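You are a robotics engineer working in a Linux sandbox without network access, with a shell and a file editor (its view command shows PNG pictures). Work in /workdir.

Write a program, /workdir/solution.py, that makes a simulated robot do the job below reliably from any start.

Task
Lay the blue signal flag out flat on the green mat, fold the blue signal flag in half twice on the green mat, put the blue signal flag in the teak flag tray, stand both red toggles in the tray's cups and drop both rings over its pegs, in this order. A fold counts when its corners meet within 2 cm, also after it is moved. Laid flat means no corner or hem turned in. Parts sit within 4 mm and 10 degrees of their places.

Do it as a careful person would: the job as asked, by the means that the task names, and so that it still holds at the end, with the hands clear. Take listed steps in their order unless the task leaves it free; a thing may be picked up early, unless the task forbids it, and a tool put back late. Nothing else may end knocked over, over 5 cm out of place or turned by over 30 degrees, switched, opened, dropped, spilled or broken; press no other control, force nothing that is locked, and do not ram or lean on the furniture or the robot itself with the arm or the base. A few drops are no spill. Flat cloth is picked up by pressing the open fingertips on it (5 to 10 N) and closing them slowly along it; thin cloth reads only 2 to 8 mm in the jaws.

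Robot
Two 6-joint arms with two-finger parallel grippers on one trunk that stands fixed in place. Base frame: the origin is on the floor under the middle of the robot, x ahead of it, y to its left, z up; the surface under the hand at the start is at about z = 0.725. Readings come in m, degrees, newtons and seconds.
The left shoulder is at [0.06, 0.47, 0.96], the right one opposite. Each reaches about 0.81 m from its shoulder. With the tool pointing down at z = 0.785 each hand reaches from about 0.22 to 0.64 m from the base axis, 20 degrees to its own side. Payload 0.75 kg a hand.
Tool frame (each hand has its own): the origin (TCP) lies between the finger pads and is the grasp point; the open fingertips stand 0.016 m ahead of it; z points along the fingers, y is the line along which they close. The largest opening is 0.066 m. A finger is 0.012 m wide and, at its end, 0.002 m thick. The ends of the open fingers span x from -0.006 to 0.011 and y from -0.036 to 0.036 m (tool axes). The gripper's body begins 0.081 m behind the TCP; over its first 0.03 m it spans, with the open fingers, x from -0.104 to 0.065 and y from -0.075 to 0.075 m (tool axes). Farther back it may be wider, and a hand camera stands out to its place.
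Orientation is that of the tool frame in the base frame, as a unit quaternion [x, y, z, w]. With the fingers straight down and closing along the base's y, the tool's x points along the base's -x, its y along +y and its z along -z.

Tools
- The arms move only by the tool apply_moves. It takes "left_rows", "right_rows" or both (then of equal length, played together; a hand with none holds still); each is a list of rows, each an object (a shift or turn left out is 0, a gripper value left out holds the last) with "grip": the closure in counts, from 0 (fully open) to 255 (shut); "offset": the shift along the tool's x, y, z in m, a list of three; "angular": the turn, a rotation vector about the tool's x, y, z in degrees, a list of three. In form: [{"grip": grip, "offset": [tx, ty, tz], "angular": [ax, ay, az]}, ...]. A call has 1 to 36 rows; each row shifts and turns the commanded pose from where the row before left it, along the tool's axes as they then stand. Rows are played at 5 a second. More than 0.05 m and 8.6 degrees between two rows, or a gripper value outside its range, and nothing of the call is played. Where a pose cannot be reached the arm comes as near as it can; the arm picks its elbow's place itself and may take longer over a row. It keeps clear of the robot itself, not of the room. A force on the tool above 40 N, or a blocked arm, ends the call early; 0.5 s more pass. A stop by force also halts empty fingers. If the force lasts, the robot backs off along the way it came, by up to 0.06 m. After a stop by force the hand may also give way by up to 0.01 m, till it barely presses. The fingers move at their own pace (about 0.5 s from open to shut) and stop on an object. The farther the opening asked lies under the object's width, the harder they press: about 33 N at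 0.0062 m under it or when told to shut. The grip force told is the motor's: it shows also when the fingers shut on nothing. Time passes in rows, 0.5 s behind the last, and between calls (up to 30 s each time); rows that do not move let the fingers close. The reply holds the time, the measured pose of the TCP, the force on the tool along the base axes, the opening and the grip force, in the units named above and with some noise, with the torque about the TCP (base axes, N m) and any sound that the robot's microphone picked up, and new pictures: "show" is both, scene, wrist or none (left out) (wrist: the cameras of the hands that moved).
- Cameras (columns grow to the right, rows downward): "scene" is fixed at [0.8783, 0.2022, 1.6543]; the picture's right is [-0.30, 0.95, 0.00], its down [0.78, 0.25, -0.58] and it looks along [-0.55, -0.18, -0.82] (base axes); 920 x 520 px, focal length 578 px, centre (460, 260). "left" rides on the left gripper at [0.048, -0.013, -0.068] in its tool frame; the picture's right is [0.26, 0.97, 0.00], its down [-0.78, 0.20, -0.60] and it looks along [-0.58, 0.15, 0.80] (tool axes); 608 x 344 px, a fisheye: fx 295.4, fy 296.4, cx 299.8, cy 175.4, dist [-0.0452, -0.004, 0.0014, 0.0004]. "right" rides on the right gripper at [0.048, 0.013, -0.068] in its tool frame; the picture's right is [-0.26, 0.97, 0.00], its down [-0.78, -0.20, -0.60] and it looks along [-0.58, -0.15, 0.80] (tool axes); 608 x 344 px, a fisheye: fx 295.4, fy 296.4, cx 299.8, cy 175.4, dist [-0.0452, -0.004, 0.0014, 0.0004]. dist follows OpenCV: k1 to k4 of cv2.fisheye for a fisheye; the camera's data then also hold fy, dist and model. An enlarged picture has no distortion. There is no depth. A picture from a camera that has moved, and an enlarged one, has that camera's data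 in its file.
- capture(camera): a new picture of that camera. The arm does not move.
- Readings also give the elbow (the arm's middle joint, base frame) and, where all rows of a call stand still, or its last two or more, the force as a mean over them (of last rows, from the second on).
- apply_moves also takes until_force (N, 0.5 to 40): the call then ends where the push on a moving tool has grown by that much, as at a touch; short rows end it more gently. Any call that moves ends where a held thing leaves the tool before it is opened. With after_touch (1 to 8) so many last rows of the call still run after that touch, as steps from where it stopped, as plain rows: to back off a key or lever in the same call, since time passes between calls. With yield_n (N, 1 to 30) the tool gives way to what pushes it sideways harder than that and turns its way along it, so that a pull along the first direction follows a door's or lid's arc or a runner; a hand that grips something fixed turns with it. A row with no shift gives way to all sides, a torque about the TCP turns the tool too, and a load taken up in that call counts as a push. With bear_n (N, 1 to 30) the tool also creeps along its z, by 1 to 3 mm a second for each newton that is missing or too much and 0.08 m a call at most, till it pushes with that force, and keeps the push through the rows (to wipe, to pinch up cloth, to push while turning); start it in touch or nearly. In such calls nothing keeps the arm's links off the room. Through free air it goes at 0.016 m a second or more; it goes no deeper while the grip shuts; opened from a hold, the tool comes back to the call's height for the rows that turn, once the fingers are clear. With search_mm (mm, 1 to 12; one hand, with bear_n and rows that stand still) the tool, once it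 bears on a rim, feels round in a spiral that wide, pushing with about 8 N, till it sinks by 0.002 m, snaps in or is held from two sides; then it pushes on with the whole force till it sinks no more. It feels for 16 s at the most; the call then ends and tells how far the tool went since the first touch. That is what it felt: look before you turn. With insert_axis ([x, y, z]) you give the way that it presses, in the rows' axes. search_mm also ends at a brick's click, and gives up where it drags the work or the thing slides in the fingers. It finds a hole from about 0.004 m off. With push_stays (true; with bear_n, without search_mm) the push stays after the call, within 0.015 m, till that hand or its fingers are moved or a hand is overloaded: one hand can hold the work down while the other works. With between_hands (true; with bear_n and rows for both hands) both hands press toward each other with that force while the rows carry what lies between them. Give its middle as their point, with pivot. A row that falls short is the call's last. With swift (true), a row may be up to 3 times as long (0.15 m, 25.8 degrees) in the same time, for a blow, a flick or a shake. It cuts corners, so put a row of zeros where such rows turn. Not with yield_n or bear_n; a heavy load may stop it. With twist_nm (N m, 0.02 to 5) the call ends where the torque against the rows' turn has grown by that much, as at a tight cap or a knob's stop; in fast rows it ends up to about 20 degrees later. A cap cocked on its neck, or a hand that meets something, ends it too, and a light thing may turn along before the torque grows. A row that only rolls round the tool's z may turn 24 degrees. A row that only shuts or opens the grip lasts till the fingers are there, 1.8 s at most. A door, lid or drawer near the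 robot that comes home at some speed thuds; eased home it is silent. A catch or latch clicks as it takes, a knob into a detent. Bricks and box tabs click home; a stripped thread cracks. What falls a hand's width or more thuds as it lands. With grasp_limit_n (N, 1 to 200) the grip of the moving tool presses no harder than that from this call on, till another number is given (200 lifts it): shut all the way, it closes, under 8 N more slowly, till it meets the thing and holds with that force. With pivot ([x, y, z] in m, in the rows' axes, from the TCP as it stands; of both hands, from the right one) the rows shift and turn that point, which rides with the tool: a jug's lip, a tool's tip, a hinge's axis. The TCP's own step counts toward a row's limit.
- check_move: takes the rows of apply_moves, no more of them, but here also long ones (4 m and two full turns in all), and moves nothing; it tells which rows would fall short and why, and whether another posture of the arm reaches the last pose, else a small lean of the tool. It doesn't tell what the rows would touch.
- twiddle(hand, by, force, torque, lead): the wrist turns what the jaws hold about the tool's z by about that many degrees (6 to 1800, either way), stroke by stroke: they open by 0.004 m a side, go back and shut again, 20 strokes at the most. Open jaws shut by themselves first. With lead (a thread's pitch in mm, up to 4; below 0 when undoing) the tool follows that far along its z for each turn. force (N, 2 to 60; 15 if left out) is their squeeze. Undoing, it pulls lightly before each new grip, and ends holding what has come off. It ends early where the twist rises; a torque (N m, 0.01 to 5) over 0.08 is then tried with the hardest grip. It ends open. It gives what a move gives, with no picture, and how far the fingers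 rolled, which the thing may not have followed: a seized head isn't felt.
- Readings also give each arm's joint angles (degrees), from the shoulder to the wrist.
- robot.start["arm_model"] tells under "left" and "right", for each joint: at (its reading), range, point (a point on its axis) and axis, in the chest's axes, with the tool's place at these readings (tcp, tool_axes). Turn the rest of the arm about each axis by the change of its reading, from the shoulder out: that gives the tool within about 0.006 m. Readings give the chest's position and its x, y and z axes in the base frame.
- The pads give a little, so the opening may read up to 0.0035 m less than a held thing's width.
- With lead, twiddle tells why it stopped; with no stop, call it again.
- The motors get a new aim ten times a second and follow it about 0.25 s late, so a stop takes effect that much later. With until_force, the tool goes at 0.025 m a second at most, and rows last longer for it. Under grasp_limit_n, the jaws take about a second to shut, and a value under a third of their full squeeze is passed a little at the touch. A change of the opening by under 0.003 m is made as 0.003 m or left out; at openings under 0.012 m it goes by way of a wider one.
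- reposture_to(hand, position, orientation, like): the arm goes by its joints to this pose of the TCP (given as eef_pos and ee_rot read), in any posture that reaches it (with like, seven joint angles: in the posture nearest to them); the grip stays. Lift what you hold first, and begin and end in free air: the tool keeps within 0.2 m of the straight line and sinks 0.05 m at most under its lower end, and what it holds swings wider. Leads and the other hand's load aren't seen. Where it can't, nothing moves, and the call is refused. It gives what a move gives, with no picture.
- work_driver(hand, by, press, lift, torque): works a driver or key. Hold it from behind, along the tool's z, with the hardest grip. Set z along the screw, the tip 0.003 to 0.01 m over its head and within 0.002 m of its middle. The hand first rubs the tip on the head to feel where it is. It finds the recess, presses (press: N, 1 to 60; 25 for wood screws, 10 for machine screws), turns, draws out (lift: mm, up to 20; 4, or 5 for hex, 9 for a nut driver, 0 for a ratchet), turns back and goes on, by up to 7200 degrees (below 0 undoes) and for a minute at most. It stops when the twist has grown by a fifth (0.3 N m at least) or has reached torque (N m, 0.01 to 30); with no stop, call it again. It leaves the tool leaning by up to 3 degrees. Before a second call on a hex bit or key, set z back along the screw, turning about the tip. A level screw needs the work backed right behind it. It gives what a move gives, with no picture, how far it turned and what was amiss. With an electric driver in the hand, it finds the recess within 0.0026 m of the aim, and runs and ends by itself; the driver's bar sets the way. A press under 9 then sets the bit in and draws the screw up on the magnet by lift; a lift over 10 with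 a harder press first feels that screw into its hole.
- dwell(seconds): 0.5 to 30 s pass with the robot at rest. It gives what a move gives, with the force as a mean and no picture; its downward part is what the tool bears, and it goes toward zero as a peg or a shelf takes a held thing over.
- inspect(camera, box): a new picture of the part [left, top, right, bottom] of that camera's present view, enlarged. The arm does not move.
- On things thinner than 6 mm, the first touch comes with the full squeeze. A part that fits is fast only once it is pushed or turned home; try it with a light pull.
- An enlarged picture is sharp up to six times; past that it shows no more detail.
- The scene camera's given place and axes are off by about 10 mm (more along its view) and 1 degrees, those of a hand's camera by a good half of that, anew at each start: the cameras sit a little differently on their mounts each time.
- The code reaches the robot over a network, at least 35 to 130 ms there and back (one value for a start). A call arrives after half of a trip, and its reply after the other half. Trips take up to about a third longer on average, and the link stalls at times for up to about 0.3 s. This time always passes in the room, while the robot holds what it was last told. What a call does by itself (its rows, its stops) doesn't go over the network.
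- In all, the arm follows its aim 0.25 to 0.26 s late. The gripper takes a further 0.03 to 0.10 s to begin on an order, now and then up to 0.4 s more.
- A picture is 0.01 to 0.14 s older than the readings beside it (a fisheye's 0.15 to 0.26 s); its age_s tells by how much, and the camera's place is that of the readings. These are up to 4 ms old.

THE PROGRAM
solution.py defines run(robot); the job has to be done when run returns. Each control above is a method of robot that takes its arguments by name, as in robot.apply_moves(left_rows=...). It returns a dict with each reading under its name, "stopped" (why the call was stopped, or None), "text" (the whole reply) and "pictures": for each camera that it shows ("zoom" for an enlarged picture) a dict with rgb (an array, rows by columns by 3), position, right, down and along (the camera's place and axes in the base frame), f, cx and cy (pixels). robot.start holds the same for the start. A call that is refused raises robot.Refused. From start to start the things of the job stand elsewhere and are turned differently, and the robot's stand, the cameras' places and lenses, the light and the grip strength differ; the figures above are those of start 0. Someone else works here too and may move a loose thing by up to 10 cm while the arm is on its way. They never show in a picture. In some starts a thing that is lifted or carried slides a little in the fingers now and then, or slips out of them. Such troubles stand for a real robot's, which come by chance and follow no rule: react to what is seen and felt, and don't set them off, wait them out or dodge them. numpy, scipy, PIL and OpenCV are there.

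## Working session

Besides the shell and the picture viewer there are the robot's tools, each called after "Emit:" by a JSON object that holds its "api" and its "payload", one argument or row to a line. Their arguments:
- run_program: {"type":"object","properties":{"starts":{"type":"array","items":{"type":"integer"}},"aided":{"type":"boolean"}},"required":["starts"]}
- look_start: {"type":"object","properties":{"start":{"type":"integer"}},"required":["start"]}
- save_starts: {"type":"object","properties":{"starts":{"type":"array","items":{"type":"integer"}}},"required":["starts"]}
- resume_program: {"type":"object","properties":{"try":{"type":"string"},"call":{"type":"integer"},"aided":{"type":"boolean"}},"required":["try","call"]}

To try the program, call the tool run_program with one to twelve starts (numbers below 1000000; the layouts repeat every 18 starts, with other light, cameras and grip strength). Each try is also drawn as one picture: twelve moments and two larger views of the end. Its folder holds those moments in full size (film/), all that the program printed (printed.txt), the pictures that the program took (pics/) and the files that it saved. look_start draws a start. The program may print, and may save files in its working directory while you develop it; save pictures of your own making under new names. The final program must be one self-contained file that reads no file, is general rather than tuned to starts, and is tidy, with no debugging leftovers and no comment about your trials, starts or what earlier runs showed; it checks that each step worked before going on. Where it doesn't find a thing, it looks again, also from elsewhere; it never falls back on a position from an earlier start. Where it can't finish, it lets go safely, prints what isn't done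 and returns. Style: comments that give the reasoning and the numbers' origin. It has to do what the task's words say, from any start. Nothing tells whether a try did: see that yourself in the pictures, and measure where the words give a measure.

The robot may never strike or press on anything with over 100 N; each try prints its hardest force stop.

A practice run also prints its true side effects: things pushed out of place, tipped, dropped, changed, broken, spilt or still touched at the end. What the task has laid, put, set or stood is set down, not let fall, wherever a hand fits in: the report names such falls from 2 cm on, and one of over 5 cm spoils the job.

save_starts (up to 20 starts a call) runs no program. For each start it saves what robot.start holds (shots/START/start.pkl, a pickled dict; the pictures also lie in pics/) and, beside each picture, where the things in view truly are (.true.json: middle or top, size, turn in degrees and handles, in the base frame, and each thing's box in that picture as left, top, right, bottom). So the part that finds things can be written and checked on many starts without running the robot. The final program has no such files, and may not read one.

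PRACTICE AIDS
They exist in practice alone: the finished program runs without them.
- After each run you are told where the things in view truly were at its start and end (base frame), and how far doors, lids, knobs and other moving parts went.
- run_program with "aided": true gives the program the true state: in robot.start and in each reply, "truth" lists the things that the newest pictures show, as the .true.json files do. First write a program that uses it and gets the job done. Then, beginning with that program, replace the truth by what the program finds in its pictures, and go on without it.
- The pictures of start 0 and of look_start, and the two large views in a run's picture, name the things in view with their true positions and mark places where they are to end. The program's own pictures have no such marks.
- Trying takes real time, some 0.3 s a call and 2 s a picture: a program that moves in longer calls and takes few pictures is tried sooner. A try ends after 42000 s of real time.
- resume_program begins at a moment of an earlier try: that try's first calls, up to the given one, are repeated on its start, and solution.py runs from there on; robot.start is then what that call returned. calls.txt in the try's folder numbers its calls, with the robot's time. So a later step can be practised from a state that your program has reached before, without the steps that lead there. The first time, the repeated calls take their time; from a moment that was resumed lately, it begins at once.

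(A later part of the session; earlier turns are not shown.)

```bash
cd /workdir; cat src/46_tray_sight.py src/50_tray.py; cat dev/devtools.py
```

```text
# ---------------------------------------------------------------- seeing rigid things

class Outline:
    """The rim of a mask in a picture, as points where its rays meet the table."""

    def __init__(self, view, mask, is_ground, depth=0.0):
        """Only those rims count behind which the mask goes on for the given depth."""
        p, n = edges(smooth(255 * mask, 1.2), 25)
        size = np.array(mask.shape[::-1])
        keep = np.all((p > 5) & (p < size - 6), axis=1) & is_ground(sample(smooth(view.rgb), p - 4 * n))
        points = view.on_level(p, TABLE)
        if depth:
            along = unit(view.on_level(p + n[:, ::-1] * [-1, 1], TABLE) - points)
            keep &= sample(mask * 1.0, view.pixels(points + depth * np.cross(UP, along))) > 0.5
        self.points = points[keep][::2, :2]
        self.eye = view.eye

    def misses(self, body):
        """How far each point lies outside the shadow that a convex body casts from the camera."""
        shadow = self.eye + (body - self.eye) * ((TABLE - self.eye[2]) / (body[:, 2:] - self.eye[2]))
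        hull = shadow[cv2.convexHull(shadow[:, :2].astype(np.float32), returnPoints=False)[:, 0], :2]
        normals = unit((np.roll(hull, -1, 0) - hull)[:, ::-1] * [1, -1])
        return (self.points @ normals.T - np.sum(hull * normals, 1)).max(1)


def fit_body(outlines, body, guess, scales):
    """The numbers for which body(numbers) fits the outlines, and the share of points that agree."""
    def misses(x):
        return np.concatenate([o.misses(body(x)) for o in outlines])
    x = np.array(guess, float)
    if len(misses(x)) < 15:
        return x, 0.0
    for scale in scales:
        x = least_squares(misses, x, loss="cauchy", f_scale=scale, x_scale="jac", max_nfev=25).x
    return x, np.mean(np.abs(misses(x)) < 2 * scales[-1])


def box_corners(low, high):
    return np.array(list(itertools.product(*zip(low, high))), float)


class Tray:
    """The tray's place: middle x, y and turn. Its axes are ahead (away from its ledge) and left.

    All its measures were taken from close pictures.
    """
    BODY = np.vstack([box_corners([-0.0925, -0.125, 0], [0.1425, 0.125, 0.032]),
                      box_corners([-0.1425, -0.123, 0], [-0.0925, 0.123, 0.006])])
    FLOOR = 0.006                  # the top of its floor and of its ledge
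    INSIDE = np.array([0.025, 0.0, FLOOR])
    HALF_INSIDE = np.array([0.1115, 0.119])
    CUPS = np.array([[-0.1155, 0.033, 0.022], [-0.1155, 0.093, 0.022]])
    PEGS = np.array([[-0.1155, -0.093, 0.030], [-0.1155, -0.033, 0.030]])

    def __init__(self, place):
        self.place = np.array(place, float)
        self.pose = frame(turn(UP * self.place[2]), at(self.place, TABLE))
        self.yaw = np.degrees(self.place[2])

    def world(self, points):
        return apply(self.pose, points)

    def seen(self, views):
        """The tray as these pictures show it near this place, or None."""
        def is_ground(rgb):
            return ~is_wood(rgb) & (is_green(rgb) | (rgb.min(-1) > 70))
        outlines = []
        for view in views:
            wood = opened(closed(is_wood(smooth(view.rgb)), 2), 2)
            # The table has a wooden rim too, but that is narrower than 35 mm.
            outline = Outline(view, wood, is_ground, 0.035)
            outline.points = outline.points[np.abs(outline.misses(self.world(self.BODY))) < 0.11]
            outlines.append(outline)
        place, share = fit_body(outlines, lambda x: Tray(x).world(self.BODY), self.place,
                                (0.03, 0.008, 0.002))
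        return Tray(place) if share > 0.45 else None


def wooden_things(view):
    """The plan points of each wooden thing on the table, the largest first."""
    plan = Plan(view, (0.47, 0.0), np.array([0.28, 0.6]), TABLE + 0.01, 0.003)
    wood = opened(closed(is_wood(smooth(plan.rgb)), 2), 6)
    return [plan.points[part] for part in blobs(wood, 600)]


def rough_tray(view):
    things = wooden_things(view)
    # The tray covers 0.07 m2, four times as much as the board.
    if not things or len(things[0]) * 0.003 ** 2 < 0.027:
        return None
    middle, _, angle = cv2.minAreaRect(things[0][:, :2].astype(np.float32))
    return Tray([*middle, np.radians(wrapped(angle, 90))]).seen([view])
# ---------------------------------------------------------------- moving the tray

def resting_place(arm):
    """Out of the other hand's way and out of the scene camera's view of the mat."""
    return tips_at([0.29, arm.side * 0.36, TABLE + 0.16], attitude(0, 0))


def lookout(arm, target, distance, yaw, lean=0.0):
    """The pose from which the hand camera sees the target just clear of the fingertips."""
    sight = unit([-0.30, arm.side * 0.12, 0.95])
    for tilt in range(0, 40, 3):
        R = tilted(attitude(yaw, lean), -heading(arm.outward(target)), tilt)
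        T = frame(R, target - R @ (sight * distance + [0.048, -arm.side * 0.013, -0.068]))
        if arm.stretch(T) < REACH - 0.02:
            break
    return T


class TrayKeeper:
    """Knows where the tray is, slides it aside for the work and brings it back afterwards."""

    def __init__(self, rig):
        self.rig, self.tray = rig, None
        self.moved = np.zeros(3)       # by the robot; what others do to it is theirs to answer for

    def find(self, closely=True):
        """Look for the tray afresh, and refine what the scene camera shows by the right hand's."""
        rig, arm = self.rig, self.rig.right
        scene = rig.look(rig.scene)
        tray = rough_tray(scene) or self.tray
        if tray is None or closely:
            places = [(0.4, -0.33), (0.4, -0.45)] if tray is None else [tray.world([-0.03, 0, 0])] * 2
            for place, yaw in zip(places, (0, 60)):
                view = rig.peer({arm: lookout(arm, at(place, TABLE), 0.3, yaw, -5)}, jaws={arm: JAW})[arm]
                dbg('keep', rig, 'tray', view)
                guess = tray or rough_tray(view)
                found = guess and (guess.seen([scene, view]) or guess.seen([view]))
                if found:
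                    break
            else:
                raise Trouble("the tray is not to be found")
            tray = found
        self.tray = tray
        dbg('tray', rig, tray)
        return tray

    def slide(self, change):
        """Take the tray by its right wall and change its place (x, y, turn) by so much."""
        rig, arm = self.rig, self.rig.right
        for _ in range(3):
            before = self.tray
            grasps = [tips_at(tray.world([0.02, -0.122, 0.016]), attitude(tray.yaw))
                      for tray in (before, Tray(before.place + change))]
            rig.travel({arm: shifted(grasps[0], UP * 0.03)}, jaws={arm: 0.03})
            rig.move({arm: grasps[0]}, 0.06)
            rig.hold([arm], 3, jaws={arm: 0})
            dbg('arm', rig, 'wall', arm)
            # The wall is 6 mm thick.
            if arm.width > 0.002:
                rig.move({arm: grasps[1]}, 0.07)
            dbg('arm', rig, 'slid', arm)
            rig.hold([arm], 2, jaws={arm: 0.024})
            self.tray = Tray(before.place + change)
            done = self.find().place - before.place
            self.moved, change = self.moved + done, change - done
            if np.linalg.norm(change[:2]) < 0.018 and abs(change[2]) < np.radians(12):
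                return
        raise Trouble("the tray does not slide as it should")

    def make_room(self, near, right):
        """Clear the flag's place, given by its near and right hems, and the way to the pegs."""
        corners = self.tray.world(Tray.BODY)
        rim = np.linspace(corners[:, None], corners[None], 12).reshape(-1, 3)
        # Beside the near corners the tilted right hand needs 75 mm, elsewhere 30 mm do.
        gaps = np.where(rim[:, 0] < near + 0.13, 0.075, 0.03)
        aside = min(0.0, np.min(right - gaps - rim[:, 1]))
        # Over a peg the hand camera has to stay 25 mm clear of the robot's platform.
        sockets = self.tray.world(np.vstack([Tray.CUPS, Tray.PEGS]))
        ahead = max(0.0, PLATFORM[0] + 0.088 - sockets[:, 0].min())
        if np.hypot(ahead, aside) > 0.008:
            self.slide(np.array([ahead, aside - 0.005 * (aside < 0), 0.0]))

    def put_back(self):
        if np.linalg.norm(self.moved[:2]) > 0.025 or abs(self.moved[2]) > np.radians(15):
            self.find()
            self.slide(-self.moved)
import pickle, os, time, traceback
np.set_printoptions(suppress=True,linewidth=200,precision=4)
_f=open("log.txt","w")
def log(*a):
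    _f.write(" ".join(str(i) for i in a)+"\n"); _f.flush()
def thing(r,name): return [t for t in r.get('truth',[]) if t['name']==name]
def logflag(rig,tag=''):
    f=thing(rig.reply,'blue signal flag')
    if f: f=f[0]; log('   flag',tag,f['own_corners'],'open',f['lies_open'],'top',f['top_z'])
    return f
def logarm(rig,tag,goals=None):
    for a in goals or rig.arms:
        log(f"{tag:9s}{a.name[0]} t{rig.reply['t']:.1f} tip",tips_of(a.pose).round(4),'err',((tips_of(a.pose)-tips_of(goals[a]))*1000).round(1) if goals else '','F',a.force,'w',a.width,rig.reply[a.name+'_grasp_force'],rig.reply['stopped'] or '')
def save_cal(rig,mat,name='cal.pkl'):
    pickle.dump(dict(bal=[c.balance for c in [rig.scene]+rig.arms],fingers=[a.fingers for a in rig.arms],mat=mat.place,scene=rig.scene.mount,arms={a.name:(a.offsets,a.mount,a.command,a.grip) for a in rig.arms}),open(name,'wb'))
def load_cal(rig,name,cmd=False):
    d=pickle.load(open(name,'rb')); rig.scene.mount=d['scene']
    for c,b in zip([rig.scene]+rig.arms,d['bal']): c.balance=b
    for a,f in zip(rig.arms,d['fingers']): a.fingers=f
    for a in rig.arms:
        a.offsets,a.mount=d['arms'][a.name][:2]
        if cmd: a.command,a.grip=d['arms'][a.name][2:]
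    return Mat(*d['mat'])

_n=[0]
def snap(rig,tag,c=(0.42,0.02),half=0.26,z=TABLE):
    P=rig.scene_view.pixels(np.array([[c[0]+a*half*0.8,c[1]+b*half,z] for a in(-1,1) for b in(-1,1)]))
    v=rig.look(rig.scene,np.r_[np.maximum(P.min(0),0),np.minimum(P.max(0),[919,519])])
    keep(v,tag); return v
def keep(v,tag):
    _n[0]+=1; cv2.imwrite(f's{_n[0]:02d}_{tag}.jpg',np.clip(v.rgb[...,::-1],0,255).astype(np.uint8))
START=int(os.getcwd().split('start')[-1].split('_')[0])
VIEWS=[]; DEV=dict(off=np.zeros(2))
def pack(v): return dict(rgb=np.clip(v.rgb,0,255).astype(np.uint8),focal=v.focal,centre=v.centre,dist=v.dist,pose=v.pose,who=v.owner.name,tool=getattr(v.owner,'pose',None),width=getattr(v.owner,'width',None))
def mm(x): return (np.asarray(x)*1000).round().astype(int).tolist()
def truth(rig,name='blue signal flag'):
    if rig.reply.get('truth'): DEV['truth']=rig.reply['truth']
    return [t for t in DEV.get('truth',[]) if t['name']==name]
def true_corners(rig):
    f=truth(rig); return np.array(f[0]['own_corners'])+np.r_[DEV['off'],0] if f else None
def dbg(kind,*a):
    if kind=='log': return log('  ',*a)
    rig=a[0]; t=f"t{rig.reply['t']:.0f}"
    if kind=='state':
        C=true_corners(rig); s=''
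        if C is not None:
            f=truth(rig)[0]; D=np.linalg.norm(C[:,None]-C,axis=2)*1000
            s=f"C {mm(C-UP*TABLE)} d03 {D[0,3]:.0f} d12 {D[1,2]:.0f} MAX {D.max():.0f} open {f['lies_open']} top {f['top_z']}".replace(', ',',')
        log(f"S {a[1]:8s}",t,*[f"{x.name[0]}{mm(tips_of(x.pose)-UP*TABLE)}w{x.width*1000:.1f}".replace(', ',',') for x in a[2]],s,(rig.reply['stopped'] or '')[:50])
    elif kind=='stroke': log('     stroke',*[f"{x.name[0]} {np.degrees(np.arcsin(x.pose[2,1])-a[2][x]):.2f} z{(tips_of(x.pose)[2]-TABLE)*1000:.1f} F{x.force[2]:.0f} w{x.width*1000:.1f} |" for x in a[1]],(rig.reply['stopped'] or '')[:50])
    elif kind=='keep':
        truth(rig)
        for v in a[2:]: keep(v,a[1]+v.owner.name[0]); VIEWS.append((a[1],pack(v),DEV.get('truth'),DEV['off']))
    elif kind=='zoom': dbg('keep',rig,a[1],rig.look(a[2],(120,0,480,220)))
    elif kind=='wrist': dbg('keep',rig,a[1],rig.look(a[2]))
    elif kind=='corners':
        C=true_corners(rig)
        log('   V',a[1],*[None if c is None else mm((c.point-(0 if C is None else C[i]))[:2]) for i,c in enumerate(a[2])])
    elif kind=='upper':
        C=true_corners(rig); arm,c,g=a[1:]; i=0 if c.inward[1]<0 else 1
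        log('   V upper',arm.name[0],None if g is None else mm(g),'' if C is None else f"true {mm([(C[3-i]-c.point)@c.along,(C[3-i]-c.point)@c.inward])} corner err {mm((c.point-C[i])[:2])}")
    elif kind=='tray':
        T=truth(rig,'teak flag tray'); log('   V tray',t,mm(a[1].place[:2]),round(a[1].yaw,1),'' if not T else f"err {mm(a[1].place[:2]-T[0]['centre'][:2]-DEV['off'])} {a[1].yaw-T[0]['yaw']-90:.1f}")
    elif kind=='arm': x=a[2]; log(f"   A {a[1]:8s}",t,x.name[0],((tips_of(x.pose)-UP*TABLE)*1000).round(1),f"w{x.width*1000:.1f}",'F',x.force,(rig.reply['stopped'] or '')[:60],*a[3:])
    elif kind in globals(): globals()[kind](*a)
def begin(robot):
    """fresh start or resumed try"""
    path=f'/workdir/dev/cal/{START}.pkl'
    if robot.start['t']>1:
        s0=pickle.load(open('/workdir/shots/0/start.pkl','rb'))
        for k in ('arm_model','chest axes','chest position'): robot.start.setdefault(k,s0[k])
    rig=Rig(robot)
    if os.path.exists(path) and (robot.start['t']>1 or DEV.get('cached',True)):
        mat=load_cal(rig,path)
        for x in rig.arms: x.grip=255*(1-x.width/JAW)
    else:
        mat=calibrate(rig); save_cal(rig,mat)
    import json
    T=json.load(open(f'/workdir/shots/{START%18}/pics/000_scene.true.json'))['things']
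    DEV['off']=mat.place[:2]-[t for t in T if t['name']=='green mat'][0]['top'][:2]
    return rig,mat
def guarded(f):
    def run(robot):
        try: f(robot)
        except Trouble as e: log('TROUBLE',e); print('TROUBLE',e)
        except Exception: log(traceback.format_exc()); print('CRASH')
        finally: pickle.dump(VIEWS,open('views.pkl','wb'))
    return run
```

```bash
cd /workdir; cat src/60_flag.py
```

```text
# ---------------------------------------------------------------- spreading and folding

AHEAD, LEFT = np.array([1.0, 0.0, 0.0]), np.array([0.0, 1.0, 0.0])
BITE = 0.028        # the inner finger starts so far inside a hem that it scoops up
EDGE = 0.016        # and so far from the side hem, so that it holds the corner too
SCOOP_LEAN = 8
TUNE = dict(short=0.018, height=0.015, dip=0.0003, fast=False, pull=0.002, lead=0.011, carry=0.055, tilt2=20)


def choose_places(rig, mat):
    """Where to spread the flag and where to fold it, each as (near hem, middle line).

    It is spread wholly on the mat. For the folds it may have to lie a little off it,
    so that both hands reach its far corners and the left hand its right end.
    """
    things = wooden_things(rig.look(rig.scene))
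    board = [part[:, 1].min() for part in things if part[:, 1].min() > mat.place[1]]
    clutter = min(board, default=mat.place[1] + MAT[1] / 2) - 0.012

    def costs(near, middle):
        hands = [(arm, tips_at([near + 0.29, middle + arm.side * 0.173, TABLE],
                               attitude(-arm.side * 90, SCOOP_LEAN))) for arm in rig.arms]
        hands.append((rig.left, tips_at([near + 0.06, middle - 0.149, TABLE], attitude(90, -36))))
        strain = max(0.0, max(arm.stretch(T) for arm, T in hands) - REACH + 0.006)
        off = np.abs([near + FLAG[0] / 2, middle] - mat.place[:2])
        overhang = np.maximum(off - (MAT - FLAG) / 2 + 0.005, 0).sum()
        crowding = max(0.0, middle + FLAG[1] / 2 - clutter)
        liking = 0.01 * abs(near - 0.27) + 0.01 * abs(middle - mat.place[1] - 0.015)
        return 20 * crowding + liking + 10 * overhang + strain, 20 * crowding + liking + overhang + 10 * strain

    places = list(itertools.product(np.arange(0.255, 0.33, 0.005), mat.place[1] + np.arange(-0.08, 0.08, 0.005)))
    return [np.array(places[i]) for i in np.argmin([costs(*place) for place in places], axis=0)]


def view_sides(rig, corners):
    """Each hand's picture of its side of the flag."""
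    hems = {rig.left: (corners[0], corners[3]), rig.right: (corners[1], corners[2])}
    return rig.peer({arm: lookout(arm, (a.spot(0.02, 0.05) + b.spot(0, 0.05)) / 2, 0.28, -arm.side * 100)
                     for arm, (a, b) in hems.items()}, jaws={arm: JAW for arm in hems})


def survey(rig, mat, corners):
    """Look at the flag from both sides: its outermost points, and its corners if it lies flat."""
    views = view_sides(rig, corners)
    dbg('keep', rig, 'sides', *views.values())
    middle = np.mean([c.point for c in corners], axis=0)
    borders = {arm: Border(view, middle + LEFT * arm.side * 0.13, np.array([0.24, 0.16]), 0.001, mat)
               for arm, view in views.items()}
    sides = [rig.left, rig.right, rig.right, rig.left]
    tips = [borders[arm].extreme(way) for arm, way in zip(sides, DIAGONALS)]
    if any(tip is None for tip in tips):
        return None, False
    outer = corners_from(tips)
    # Off the mat the white strip is not told from the table, hence the wide search.
    exact = [corner.seen(views[arm], 0.04, (0.14, 0.08)) for corner, arm in zip(outer, sides)]
    dbg('corners', rig, 'outer', outer)
    dbg('corners', rig, 'exact', exact)
    if any(corner is None for corner in exact):
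        return outer, False
    p = np.array([corner.point for corner in exact])
    lengths = np.linalg.norm(p - np.roll(p, 1, 0), axis=1)
    # A corner that is turned in would leave a gap; one that only curls up moves 12 mm at most.
    whole = all(np.linalg.norm(tip - corner) < 0.016 or not mat.covers(corner, 0.006)
                for tip, corner in zip(tips, p))
    if whole and np.abs(lengths - np.tile(FLAG, 2)).max() < 0.014:
        return exact, True
    return outer, False


def spread(rig, corners, place, station):
    """Press on both side hems, so far from the near corners, and draw them apart to the place."""
    force, goals, ends = 6.0, {}, {}
    # On the left the finger has to stay on the white strip, clear of the pleats.
    for arm, corner, inset in zip(rig.arms, corners, (0.012, 0.02)):
        corner.inward = -arm.side * np.cross(UP, corner.along)
        goals[arm] = tips_at(corner.spot(station, inset), attitude(bearing(corner.inward), 10))
    rig.travel(lifted(goals, 0.05), 0.05)
    press(rig, goals, force, {arm: JAW for arm in goals}, 0.004, 0.008)
    for arm, corner in zip(rig.arms, corners):
        inset = (tips_of(arm.pose) - corner.point) @ corner.inward
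        # The hands run on by about 6 mm, which takes the cloth just taut.
        y = place[1] + arm.side * (FLAG[1] / 2 - 0.006 - inset)
        ends[arm] = tips_at([place[0] + 0.004 + station, y, TABLE], attitude(-arm.side * 90, 10))
    drag(rig, ends, force)
    let_up(rig, rig.arms)
    return corners_from([at(place + [FLAG[0] / 2, 0] + way[:2] * FLAG / 2, TABLE) for way in DIAGONALS])


def lay_flat(rig, mat, place, corners=None):
    """Bring the flag to lie flat at the place, and return its corners."""
    for station in (0.135, 0.15, 0.2, 0.1, None):
        flat = False
        if corners:
            corners, flat = survey(rig, mat, corners)
        if not corners:
            corners = rough_flag(rig, mat)
            if corners:
                corners, flat = survey(rig, mat, corners)
        dbg('state', rig, f'flat={flat}', [])
        if not corners:
            rig.travel({arm: resting_place(arm) for arm in rig.arms})
            continue
        middle = np.mean([corner.point for corner in corners], axis=0)[:2]
        skew = bearing(corners[0].point - corners[1].point) - 90
        if flat and np.abs(middle - place - [FLAG[0] / 2, 0]).max() < 0.016 and abs(skew) < 3:
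            return corners
        if station:
            corners = spread(rig, corners, place, station)
    raise Trouble("the flag does not lie flat")


def scoop(rig, corners, bite):
    """Take up the cross hem at these corners.

    The inner finger slides the cloth against the outer one, which stands on the mat.
    """
    opening = bite + 0.008
    goals = {arm: dipped(tips_at(c.spot(bite - opening / 2, EDGE), attitude(bearing(c.inward), SCOOP_LEAN)),
                         -c.along, TUNE['dip'], opening) for arm, c in corners.items()}
    stages = [[opening], [opening - 0.006], [opening - 0.012]]
    stages += [[opening - 0.026, 0, 0]] if TUNE['fast'] else [[opening - 0.019], [0, 0]]
    stroke(rig, goals, 10.0, {arm: stages for arm in goals}, 0.0015)


def take_far_corners(rig, corners):
    """Get each far corner into its hand; returns how far inside its side hem each hand holds."""
    wanted, insets = {rig.left: corners[3], rig.right: corners[2]}, {}
    for attempt in range(4):
        views = rig.peer({arm: tips_at(c.spot(0.01, EDGE + 0.01, 0.06), attitude(bearing(c.inward), SCOOP_LEAN))
                          for arm, c in wanted.items()}, 0.05, jaws={arm: JAW for arm in wanted})
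        dbg('keep', rig, 'far', *views.values())
        seen = {arm: c.seen(views[arm], lengths=(0.1, 0.07)) for arm, c in wanted.items()}
        dbg('corners', rig, 'far', [None, None, seen.get(rig.right), seen.get(rig.left)])
        if None in seen.values():
            if not insets:
                return None
            seen = wanted
        scoop(rig, seen, BITE + 0.002 * attempt)
        dbg('state', rig, '1shut', rig.arms)
        for arm, corner in seen.items():
            if arm.width > 0.0004:
                insets[arm] = (tips_of(arm.pose) - corner.point) @ corner.inward
        wanted = {arm: corner for arm, corner in seen.items() if arm not in insets}
        if not wanted:
            return insets
        rig.hold(list(wanted), 2, jaws={arm: 0.012 for arm in wanted})
        let_up(rig, list(wanted))
    raise Trouble("a far corner of the flag does not come up")


def fold_forward(rig, insets):
    """Carry the held far hem over onto the near one; returns the near corners."""
    arms = rig.arms
    tips = {arm: tips_of(arm.pose) for arm in arms}
    across = unit((tips[rig.left] - tips[rig.right]) * [1, 1, 0])
    ahead = np.cross(across, UP)
    span = np.linalg.norm(tips[rig.left] - tips[rig.right]) + TUNE['pull']
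    near = {arm: Corner(tips[arm] - ahead * (FLAG[0] - BITE) + arm.side * across * insets[arm],
                        ahead, -arm.side * across) for arm in arms}

    def hands(distance, height, tilt):
        """Both hands so far from the near hem and parallel to it, their tops leaning toward it."""
        spots = [near[arm].spot(0, insets[arm]) for arm in arms]
        way = unit(spots[0] - spots[1])
        middle = np.mean(spots, axis=0) + np.cross(way, UP) * distance + UP * height
        return {arm: tips_at(middle + arm.side * way * span / 2,
                             tilted(attitude(bearing(-arm.side * way), SCOOP_LEAN), np.cross(UP, way), tilt))
                for arm in arms}

    def arc(degrees):
        # The arc is flattened on both slopes, so that the hanging cloth never pulls at the rest.
        angle = np.radians(degrees)
        radius = (0.142 - BITE) * (1 - 0.13 * abs(np.sin(2 * angle)))
        return hands(0.140 - radius * np.sin(angle), radius * np.cos(angle) + 0.008,
                     25 * np.clip((degrees + 45) / 90, 0, 1))

    first = hands(FLAG[0] - BITE - 0.012, 0.04, 0)
    for poses, within in (([first, arc(-45), arc(-20), arc(0), arc(25)], 0.03), ([arc(50), arc(66)], 0.012)):
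        reply = rig.move({arm: [p[arm] for p in poses] for arm in arms}, 0.1, rest=1, show="wrist")
        dbg('state', rig, '1arc', arms)
        if min(arm.width for arm in arms) < 0.0003:
            raise Trouble("the flag slipped from a hand during the first fold")
        for arm in arms:
            view = View(reply["pictures"][arm.name], arm, arm.joints)
            dbg('keep', rig, '1arc', view)
            near[arm] = near[arm].seen(view, within, (0.06, 0.05)) or near[arm]
        dbg('corners', rig, 'near', list(near.values()))
    for tilt in range(25, -10, -3):
        end = hands(TUNE['short'], TUNE['height'], tilt)
        if min(map(platform_gap, end.values())) > 0.018:
            break
    rig.move(end, 0.05)
    rig.settle(end, 0.002, 1)
    dbg('state', rig, '1laid', arms)
    lay_down(rig, end, -near[rig.left].along, BITE + 0.007)
    dbg('state', rig, '1free', arms)
    return near


def view_layers(rig, corners):
    """Measure these corners of the doubled flag; returns them, and where the upper ones lie inside."""
    views = rig.peer({arm: tips_at(c.spot(0.015, 0.0, 0.062), attitude(bearing(c.inward), 12))
                      for arm, c in corners.items()}, 0.05, jaws={arm: JAW for arm in corners})
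    seen, gaps = {}, {}
    for arm, corner in corners.items():
        seen[arm] = corner = corner.seen(views[arm], lengths=(0.08, 0.07))
        dbg('keep', rig, 'layers', views[arm])
        if corner is None:
            return None, None
        zoom = rig.close_up(arm, views[arm], [corner.spot(s, d) for s in (-0.01, 0.06) for d in (-0.01, 0.03)])
        dbg('keep', rig, 'layersz', zoom)
        gaps[arm] = corner.upper(zoom)
        dbg('upper', rig, arm, corner, gaps[arm])
    return seen, gaps


def even_hems(rig, corners):
    """Where the upper corner has fallen short, draw the two layers together between the fingertips."""
    for attempt in range(3):
        corners, gaps = view_layers(rig, corners)
        if corners is None:
            raise Trouble("the corners of the first fold are not where they were laid")
        short = {arm: gap for arm, gap in gaps.items() if gap is not None and gap[0] > 0.009}
        if not short or attempt == 2:
            return corners, gaps
        goals, stages = {}, {}
        count = int(np.ceil(min(max(gap[0] for gap in short.values()), 0.03) / 0.009))
        for arm, gap in short.items():
            corner, opening = corners[arm], np.clip(gap[0] + 0.017, 0.03, 0.06)
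            T = tips_at(corner.spot(0.002 + opening / 2, gap[1] + 0.010), attitude(bearing(corner.inward)))
            goals[arm] = dipped(T, -corner.along, 0.0005, opening)
            stages[arm] = [[opening - min(gap[0] - 0.002, 0.03) * i / count] for i in range(count + 1)]
        stroke(rig, goals, 8.0, stages, 0.0015, 0.018)
        let_up(rig, list(goals))
        dbg('state', rig, 'micro', list(goals))


def take_right_end(rig, corner, gap):
    """Get both layers of the right end between the right hand's fingers, by their faces.

    The left hand raises a ruck close to the end, and the right one slides a finger into it.
    """
    left, right = rig.arms
    corner.along = -np.cross(UP, corner.inward)
    # The nearer finger has to stand on both layers.
    middle = np.clip(gap[0], 0, 0.015) + 0.007 + JAW / 2
    R, opening = tilted(attitude(bearing(corner.along)), corner.inward, -35), 0.04

    def finger_at(inward, height, width):
        """The pose with the lower fingertip at this place in front of the ruck or in it."""
        upward = R[:, 1] * np.sign(R[2, 1])
        return tips_at(corner.spot(middle, inward, height) + upward * width / 2 - 0.0025 * R[:, 0], R)

    ruck = tips_at(corner.spot(middle, 0.04 + np.clip(gap[1], 0, 0.006)), attitude(bearing(corner.inward), -36))
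    rig.travel({left: shifted(ruck, UP * 0.05 + corner.inward * 0.02), right: finger_at(-0.03, 0.04, opening)},
               0.06, jaws={left: JAW, right: opening})
    stroke(rig, {left: ruck}, 8.0, {left: [[JAW], [0.058], [0.04]]}, clear=0.012)
    dbg('state', rig, '2ruck', rig.arms)
    rig.move({right: finger_at(-0.012, 0.004, opening)}, 0.08)
    rig.settle({right: finger_at(-0.012, 0.004, opening)}, 0.001, 3)
    dbg('zoom', rig, '2before', right)
    rig.move({right: finger_at(0.015, 0.004, opening)}, 0.04)
    dbg('state', rig, '2in', [right])
    rig.move({right: finger_at(0.019, 0.005, 0)}, 0.02, jaws={right: 0}, rest=2)
    dbg('state', rig, '2shut', [right])
    dbg('zoom', rig, '2shut', right)
    rig.run({left: [left.joints] * 2}, push={left: -UP})
    rig.move({left: [shifted(left.pose, UP * up + corner.inward * away)
                     for up, away in ((0.006, 0), (0.03, 0.02), (0.12, 0.2))]}, 0.2)
    # One layer reads 0.8 mm.
    if right.width > 0.00125:
        return True
    rig.move({right: finger_at(0.015, 0.004, opening)}, 0.04, jaws={right: opening})
    rig.move({right: [finger_at(-0.012, 0.004, opening), finger_at(-0.03, 0.04, opening)]}, 0.06)
    return False


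def fold_sideways(rig, mat, end):
    """Carry the held right end over onto the left end, whose near corner is given."""
    left, right = rig.arms
    half, radius = FLAG[1] / 2 - 0.012, 0.162
    # The right hand does not reach far to the left, so it first draws the flag toward itself,
    # as far as leaves the fold on the mat.
    meet = max(0.02, mat.place[1] - MAT[1] / 2 + half + 0.003)
    start = tips_of(right.pose)

    def hand(x, y, height, tilt):
        return tips_at([x, y, TABLE + height], tilted(attitude(0, 10), LEFT, tilt))

    drawn = min(start[1] + 0.008, meet - 0.251) if end.point[1] > meet else start[1]
    path = [shifted(right.pose, UP * 0.04 + LEFT * 0.008), hand(start[0], start[1] + 0.01, 0.09, -20),
            hand(start[0], (start[1] + drawn) / 2, radius + 0.015, -10), hand(start[0], drawn, radius + 0.015, -10)]
    rig.move({right: path, left: [between(left.pose, shifted(left.pose, LEFT * 0.18), s) for s in (0.5, 1, 1, 1)]}, 0.1)
    dbg('state', rig, '2drag', [right])
    end = Corner([start[0] - 0.033, min(meet, end.point[1])], AHEAD, -LEFT)
    tilt = TUNE['tilt2']
    while tilt > -10 and right.stretch(hand(start[0], end.point[1] - 0.011, 0.016, tilt)) > REACH:
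        tilt -= 2

    def arc(degrees):
        angle = np.radians(degrees)
        reach = radius * (1 - 0.13 * np.sin(2 * angle))
        return hand(end.point[0] + 0.027, end.point[1] - half + reach * np.sin(angle),
                    reach * np.cos(angle) + 0.012, tilt * min(1, degrees / 50))

    for stations, within in (((0, 25), 0.04), ((50, 70), 0.02)):
        reply = rig.move({right: [arc(d) for d in stations]}, 0.1, rest=1, show="wrist")
        dbg('state', rig, '2arc', [right])
        if right.width < 0.00125:
            raise Trouble("the flag slipped from the hand during the second fold")
        view = View(reply["pictures"]["right"], right, right.joints)
        dbg('keep', rig, '2arc', view)
        end = end.seen(view, within, (0.06, 0.07)) or end
        dbg('corners', rig, 'end', [end])
    goal = {right: hand(end.point[0] + 0.025, end.point[1] - TUNE['lead'], 0.016, tilt)}
    dbg('zoom', rig, '2at70', right)
    rig.move(goal, 0.05)
    rig.settle(goal, 0.002, 2)
    dbg('state', rig, '2laid', [right])
    dbg('zoom', rig, '2laid', right)
    lay_down(rig, goal, LEFT, 0.029)
    dbg('state', rig, '2free', [right])
    return end


def stow(rig, keeper, end):
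    """Pinch the folded flag at its second fold and draw it over the rim into the tray."""
    arm = rig.right
    middle = end.spot(0.075, 0.09)
    view = rig.peer({arm: lookout(arm, end.spot(0.04, 0.13), 0.24, 0)}, jaws={arm: JAW})[arm]
    dbg('keep', rig, 'bundle', view)
    border = Border(view, middle, 0.2, 0.001)
    # The fold is a roll whose outermost line lies about 20 mm above the mat.
    points = view.eye + (border.points - view.eye) * (1 - 0.02 / (view.eye[2] - TABLE))
    points = points[(np.abs(points[:, 0] - middle[0]) < 0.04) & (border.normals[:, 1] < -0.8)]
    points = points[points[:, 1] < middle[1]]
    if len(points) < 10:
        raise Trouble("the folded flag is not where it was laid")
    edge = at((middle[0], np.percentile(points[:, 1], 20)), TABLE)
    dbg('log', 'edge', edge, end.point)
    opening = 0.044
    T = dipped(tips_at(edge + LEFT * (0.032 - opening / 2), attitude(0, 10)), -LEFT, 0.0007, opening)
    rig.travel({arm: shifted(T, UP * 0.07)}, 0.07, jaws={arm: opening})
    stroke(rig, {arm: T}, 5.0, {arm: [[opening], [0.032, 0.02, 0, 0, 0]]}, 0.003, 0.04)
    dbg('state', rig, '3shut', [arm])
    dbg('wrist', rig, '3shut', arm)
    if arm.width < 0.002:
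        raise Trouble("the folded flag does not come up")
    tray, height = keeper.tray, TUNE['carry']

    def hand(left, height, tilt):
        point = tray.world(Tray.INSIDE * [1, 0, 0] + [0, left, height])
        return tips_at(point, tilted(attitude(tray.yaw, 10), -tray.pose[:3, 1], tilt))

    first = tips_at(tips_of(T) + UP * 0.04, tilted(T[:3, :3], -LEFT, 10))
    path = [first, hand(0.16, height, 25), hand(0.06, height, 20), hand(-0.073, 0.04, 5), hand(-0.073, 0.018, 5)]
    rig.move({arm: path}, 0.08)
    dbg('state', rig, '3in', [arm])
    rig.hold([arm], 2, jaws={arm: 0.03})
    view = rig.peer({arm: lookout(arm, tray.world([-0.03, 0, 0]), 0.28, tray.yaw, -5)}, jaws={arm: JAW})[arm]
    dbg('keep', rig, 'stowed', view)
    dbg('state', rig, 'TRAY', [arm])


def do_flag(rig, mat, keeper):
    on_mat, for_folds = choose_places(rig, mat)
    dbg('log', 'places', on_mat, for_folds, mat.place)
    keeper.find()
    keeper.make_room(for_folds[0], min(on_mat[1], for_folds[1]) - FLAG[1] / 2)
    corners = lay_flat(rig, mat, on_mat)
    dbg('state', rig, 'FLAT', [])
    if np.abs(on_mat - for_folds).max() > 0.012:
        corners = lay_flat(rig, mat, for_folds, spread(rig, corners, for_folds, 0.15))
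    insets = take_far_corners(rig, corners) or take_far_corners(rig, lay_flat(rig, mat, for_folds))
    if not insets:
        raise Trouble("the far corners of the flag are not to be seen")
    corners, gaps = even_hems(rig, fold_forward(rig, insets))
    dbg('state', rig, 'FOLD1', [])
    right = rig.right
    for attempt in range(3):
        if take_right_end(rig, corners[right], np.full(2, 0.005) if gaps[right] is None else gaps[right]):
            break
        seen, gaps = view_layers(rig, {right: corners[right]})
        if seen is None or attempt == 2:
            raise Trouble("the end of the doubled flag does not come up")
        corners.update(seen)
    end = fold_sideways(rig, mat, corners[rig.left])
    dbg('fold2', rig, end)
    stow(rig, keeper, end)
```

```bash
cd /workdir; cat dev/y2.py
```

```text
def lower_tip_at(point, R, opening):
    upward = R[:, 1] * np.sign(R[2, 1])
    return tips_at(point + upward * opening / 2 - 0.0025 * R[:, 0], R)

def slip_under(rig, hems, height, depth, tag):
    """hems: arm -> (point on the hem, tool axes)"""
    def poses(depth, height, opening=0.04):
        return {arm: lower_tip_at(at(point + unit(R[:, 2] * [1, 1, 0]) * depth, TABLE + height), R, opening)
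                for arm, (point, R) in hems.items()}
    rig.travel(poses(-0.022, 0.035), 0.05, jaws={arm: 0.04 for arm in hems})
    rig.move(poses(-0.012, height), 0.06)
    rig.settle(poses(-0.012, height), 0.001, 3)
    for a in hems: dbg('zoom', rig, tag+'before', a)
    rig.move(poses(depth - 0.002, height), 0.04)
    dbg('state', rig, tag+'in', list(hems))
    for a in hems: dbg('zoom', rig, tag+'in', a)
    rig.move(poses(depth, height + 0.001, 0), 0.02, jaws={arm: 0 for arm in hems}, rest=2)
    dbg('state', rig, tag+'shut', list(hems))
    for a in hems: dbg('zoom', rig, tag+'shut', a)
    return poses

def raise_hem(rig, arm, corner, first, span, end, inset, lean=20):
    T = tips_at(corner.spot(first + span / 2, inset), attitude(bearing(corner.inward), lean))
    rig.travel({arm: shifted(T, UP * 0.04)}, 0.05, jaws={arm: span})
    stroke(rig, {arm: T}, 8.0, {arm: [[span], [span - 0.008], [(span + end) / 2 - 0.004, end]]}, 0.0015, 0.016)
    dbg('state', rig, 'ruck', [arm]); dbg('zoom', rig, 'ruck', arm)
    let_up(rig, [arm])
    dbg('state', rig, 'ruckfree', [arm]); dbg('zoom', rig, 'ruckfree', arm)

def side_hold(arm, flip, tilt):
    share = flip / 180
    return tilted(attitude(arm.side * (160 - 140 * share)), heading(arm.side * (70 + 40 * share)), tilt)

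def far_corners(rig, corners):
    left, right = rig.arms
    far = {left: corners[3], right: corners[2]}
    span, end = TUNE['span'], TUNE['end']
    raise_hem(rig, right, far[right], 0.005, span, end, TUNE['inset'])
    hems = {left: (far[left].spot(0.025, 0.005), side_hold(left, 0, 35)),
            right: (far[right].spot(0.005 + span / 2, 0.003), side_hold(right, 0, 35))}
    todo = dict(hems)
    for attempt in range(3):
        poses = slip_under(rig, todo, 0.002, TUNE['depth'], '1')
        todo = {a: h for a, h in todo.items() if a.width < 0.0003}
        if not todo: return
        rig.move({a: poses(0.006, 0.002)[a] for a in todo}, 0.04, jaws={a: 0.04 for a in todo})
        rig.move({a: poses(-0.022, 0.035)[a] for a in todo}, 0.08)
        for a in todo:
            rig.look(rig.scene); C = true_corners(rig); c = corners_from(C)[3 if a is left else 2]
            raise_hem(rig, a, c, 0.005, 0.05, 0.012, 0.014)
            todo[a] = (c.spot(0.03, 0.003), side_hold(a, 0, 35))
    raise Trouble('no far corner')

def intool(rig, tag):
    C = true_corners(rig)
    log('   T', tag, *[f"{a.name[0]} {mm(apply(inverse(a.pose), C[i]) - [0, 0, TIP])}" for a, i in zip(rig.arms, (3, 2))])

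def fold1(rig, corners):
    arms = left, right = rig.arms
    tips = {a: tips_of(a.pose) for a in arms}
    reach = {left: 0.025, right: 0.005 + TUNE['span'] / 2}
    inset = {a: TUNE['depth'] for a in arms}
    span = tips[left][1] - tips[right][1] + 0.002
    intool(rig, 'shut')
    near = {a: Corner(true_corners(rig)[i], AHEAD, -a.side * LEFT) for a, i in zip(arms, (0, 1))}
    def hands(distance, height, flip, tilt, slack):
        middle = (near[left].point[1] + near[right].point[1] - 0.003) / 2
        return {a: tips_at([near[a].point[0] + distance + (reach[a] - 0.025) * (flip / 90 - 1), middle + a.side * (span - slack) / 2, TABLE + height],
                           side_hold(a, flip, tilt if np.isscalar(tilt) else tilt[a is right])) for a in arms}
    s = TUNE['slack']; last = (18, TUNE['tiltr'])
    legs = [[(0.265, 0.035, 25, 38, 0), (0.228, 0.08, 60, 50, s), (0.185, 0.108, 82, 58, s), (0.14, 0.12, 95, 58, s)],
            [(0.095, 0.108, 112, 52, s), (0.055, 0.082, 135, 40, s)],
            [(0.032, 0.052, 155, (28, 35), s / 2), (0.026, 0.026, 170, last, 0)],
            [(0.025, 0.007, 178, last, 0)]]
    for leg in legs:
        P = [hands(*p) for p in leg]
        reply = rig.move({a: [p[a] for p in P] for a in arms}, 0.1 if len(leg) > 1 else 0.05, rest=1, show="wrist")
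        dbg('state', rig, '1arc', arms); intool(rig, '')
        views = {a: View(reply["pictures"][a.name], a, a.joints) for a in arms}
        dbg('keep', rig, '1arc', *views.values())
        dbg('corners', rig, 'near', [near[a].seen(views[a], 0.02, (0.05, 0.05)) for a in arms])
        if min(a.width for a in arms) < 0.0003: raise Trouble('slipped')
        if len(leg) > 1: near = {a: Corner(true_corners(rig)[i], AHEAD, -a.side * LEFT) for a, i in zip(arms, (0, 1))}
    rig.settle(P[-1], 0.002, 1)
    dbg('state', rig, '1laid', arms)
    release(rig, P[-1])
    dbg('state', rig, '1free', arms)

def release(rig, poses):
    opening = 0.008
    out = {a: -unit(T[:3, 2] * [1, 1, 0]) for a, T in poses.items()}
    poses = {a: shifted(T, out[a] * opening / 2 + UP * opening / 2 * abs(T[2, 1])) for a, T in poses.items()}
    rig.move(poses, 0.04, jaws={a: opening for a in poses}, rest=1)
    dbg('state', rig, 'open', list(poses))
    w = TUNE['wipe']
    rig.move({a: [shifted(T, out[a] * w + UP * 0.002), shifted(T, out[a] * w + UP * 0.05)] if w > 0.01 else
                 [shifted(T, -T[:3, 2] * 0.02), shifted(T, -T[:3, 2] * 0.02 + UP * 0.03)] for a, T in poses.items()}, 0.06)

def grip2(rig):
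    left, right = rig.arms
    for how in TUNE['hows']:
        rig.look(rig.scene); C = true_corners(rig)
        c = Corner([max(C[1, 0], C[2, 0]), min(C[1, 1], C[2, 1])], AHEAD, LEFT)
        R = tilted(attitude(0), LEFT, -35)
        log('how', how)
        if how == 'direct': station, h = 0.022, 0.0008
        elif how == 'self':
            raise_hem(rig, right, c, 0.008, 0.056, 0.02, 0.016); station, h = 0.036, 0.001
        else:
            T = tips_at(c.spot(0.04, 0.03), attitude(90, -36))
            rig.travel({left: shifted(T, UP * 0.05 + LEFT * 0.02), right: lower_tip_at(c.spot(0.04, -0.03, 0.04), R, 0.04)}, 0.06, jaws={left: JAW, right: 0.04})
            stroke(rig, {left: T}, 8.0, {left: [[JAW], [0.058], [0.045, 0.032]]}, clear=0.012); station, h = 0.04, 0.001
        poses = slip_under(rig, {right: (c.spot(station, 0.002), R)}, h, 0.016, '2')
        if how == 'left':
            rig.run({left: [left.joints] * 2}, push={left: -UP})
            rig.move({left: [shifted(left.pose, UP * up + LEFT * away) for up, away in ((0.006, 0), (0.03, 0.02), (0.12, 0.2))]}, 0.2)
        if right.width > 0.00115: return station
        rig.move(poses(0.012, 0.002), 0.04, jaws={right: 0.04})
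        rig.move({right: [poses(-0.012, 0.002)[right], poses(-0.03, 0.04)[right]]}, 0.06)
    raise Trouble('no end')

def fold2(rig, mat, station):
    left, right = rig.arms
    half, radius = FLAG[1] / 2 - 0.012, 0.162
    meet = max(0.02, mat.place[1] - MAT[1] / 2 + half + 0.003)
    start = tips_of(right.pose); C = true_corners(rig)
    log('   T2', *[mm(C[i] - start) for i in (1, 2)])
    def hand(x, y, height, tilt):
        return tips_at([x, y, TABLE + height], tilted(attitude(0, 10), LEFT, tilt))
    drawn = min(start[1] + 0.008, meet - 0.251) if C[0, 1] > meet else start[1]
    path = [shifted(right.pose, UP * 0.04 + LEFT * 0.008), hand(start[0], start[1] + 0.01, 0.09, -20),
            hand(start[0], (start[1] + drawn) / 2, radius + 0.015, -10), hand(start[0], drawn, radius + 0.015, -10)]
    goal = resting_place(left)
    rig.move({right: path, left: [between(left.pose, goal, s) for s in (0.5, 1, 1, 1)]}, 0.1)
    def find():
        C = true_corners(rig); return Corner((C[0] + C[3]) / 2, AHEAD, -LEFT)
    rig.look(rig.scene); end = find()
    dbg('state', rig, '2drag', [right])
    tilt = 25
    while tilt > -10 and right.stretch(hand(start[0], end.point[1] - 0.011, 0.016, tilt)) > REACH: tilt -= 2
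    def arc(degrees):
        angle = np.radians(degrees); reach = radius * (1 - 0.1 * np.sin(2 * angle))
        return hand(end.point[0] + station, end.point[1] - half + reach * np.sin(angle), reach * np.cos(angle) + 0.012, tilt * min(1, degrees / 50))
    for stations in ((0, 25), (50, 72)):
        reply = rig.move({right: [arc(d) for d in stations]}, 0.1, rest=1, show="wrist")
        dbg('state', rig, '2arc', [right]); view = View(reply["pictures"]["right"], right, right.joints); dbg('keep', rig, '2arc', view)
        dbg('corners', rig, 'end', [end.seen(view, 0.02, (0.06, 0.07))]); end = find()
    for h in (0.03, 0.012):
        goal = {right: hand(end.point[0] + station, end.point[1] - 0.014, h, tilt)}
        reply = rig.move(goal, 0.05, rest=1, show='wrist'); dbg('keep', rig, '2low', View(reply["pictures"]["right"], right, right.joints))
        dbg('state', rig, '2low', [right]); end = find()
    rig.settle(goal, 0.002, 1); dbg('zoom', rig, '2laid', right)
    T = goal[right]; T = shifted(T, LEFT * 0.004 + UP * 0.002)
    rig.move({right: T}, 0.04, jaws={right: 0.008}, rest=1); dbg('state', rig, 'open', [right])
    T = tips_at(tips_of(T) + LEFT * 0.025, tilted(T[:3, :3], LEFT, -10))
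    rig.move({right: [T, shifted(T, UP * 0.05 - LEFT * 0.01)]}, 0.06)
    v = rig.peer({right: lookout(right, end.spot(0.01, 0.01), 0.14, 0, 5)}, 0.06, jaws={right: JAW})[right]; dbg('keep', rig, '2see', v)
    dbg('keep', rig, '2seez', rig.close_up(right, v, [end.spot(s, d) for s in (-.025, .05) for d in (-.025, .05)])); dbg('state', rig, 'FOLD2', [])
    return end

@guarded
def run(robot):
    rig,mat=begin(robot); k=ORDER.index(START)
    TUNE.update(span=[0.044,0.056][k%2],end=[0.010,0.020,0.028][k%3],inset=[0.008,0.014][k//6],depth=[0.011,0.015][k//2%2],slack=[0.004,0.014][k//3%2],
                tiltr=[20,35][k//4%2],wipe=[0.022,0.022,0][k%3],hows=[('direct','self','left'),('self','left'),('left','self')][k//2%3],carry=[0.055,0.09,0.13][k%3])
    log('mode',TUNE)
    keeper=TrayKeeper(rig)
    try:
        on_mat,for_folds=choose_places(rig,mat); on_mat[0]=max(on_mat[0],0.265); log('places',on_mat,for_folds,mat.place)
        keeper.find(); keeper.make_room(0.4,on_mat[1]-FLAG[1]/2)
        corners=lay_flat(rig,mat,on_mat)
        far_corners(rig,corners); fold1(rig,corners)
        C=true_corners(rig); seen,gaps=view_layers(rig,{a:Corner(C[i],AHEAD,-a.side*LEFT) for a,i in zip(rig.arms,(0,1))})
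        dbg('state',rig,'FOLD1',[])
        end=fold2(rig,mat,grip2(rig))
        stow(rig,keeper,end)
    except Trouble as e:
        log('TROUBLE',e); print('TROUBLE',e)
ORDER=[216,217,218,219,220,221,222,223,224,228,230,232]
```

```bash
cd /workdir/runs; for s in 216 217 222 223; do echo == $s; tail -8 029_start$s/log.txt | cut -c1-220; done
```

```text
== 216
                 ~~~~~~~~~~~~~~~~~~~~~~^^^^^^^^^^^^^^^^^^^
           ~~~~~~~~~~~~^^
Refused: -0.32196969696968725 is not a number from 0 to 255

== 217
                 ~~~~~~~~~~~~~~~~~~~~~~^^^^^^^^^^^^^^^^^^^
           ~~~~~~~~~~~~^^
Refused: -0.19318181818181235 is not a number from 0 to 255

== 222
                 ~~~~~~~~~~~~~~~~~~~~~~^^^^^^^^^^^^^^^^^^^
           ~~~~~~~~~~~~^^
Refused: -0.2575757575757498 is not a number from 0 to 255

== 223
   V tray t2 [441, -218] 20.2 err [-5, 1] 0.2
   A wall     t6 r [ 493.  -329.6   10.8] w5.6 F [2.8 1.4 7.2] 
   A slid     t9 r [ 487.7 -482.8    8.2] w5.8 F [-2.2  0.8 -6.2] 
   V tray t13 [439, -371] 19.5 err [-7, -2] -0.5
   V outer [2, 0] [-1, 140] [1, 135] [0, 3]
   V exact [-21, 6] None [20, 167] [15, 29]
S flat=False t17 C [[278,190,0],[269,-63,11],[568,-54,0],[573,138,2]] d03 300 d12 299 MAX 379 open 0.62 top 0.756 
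TROUBLE a place is out of reach
```

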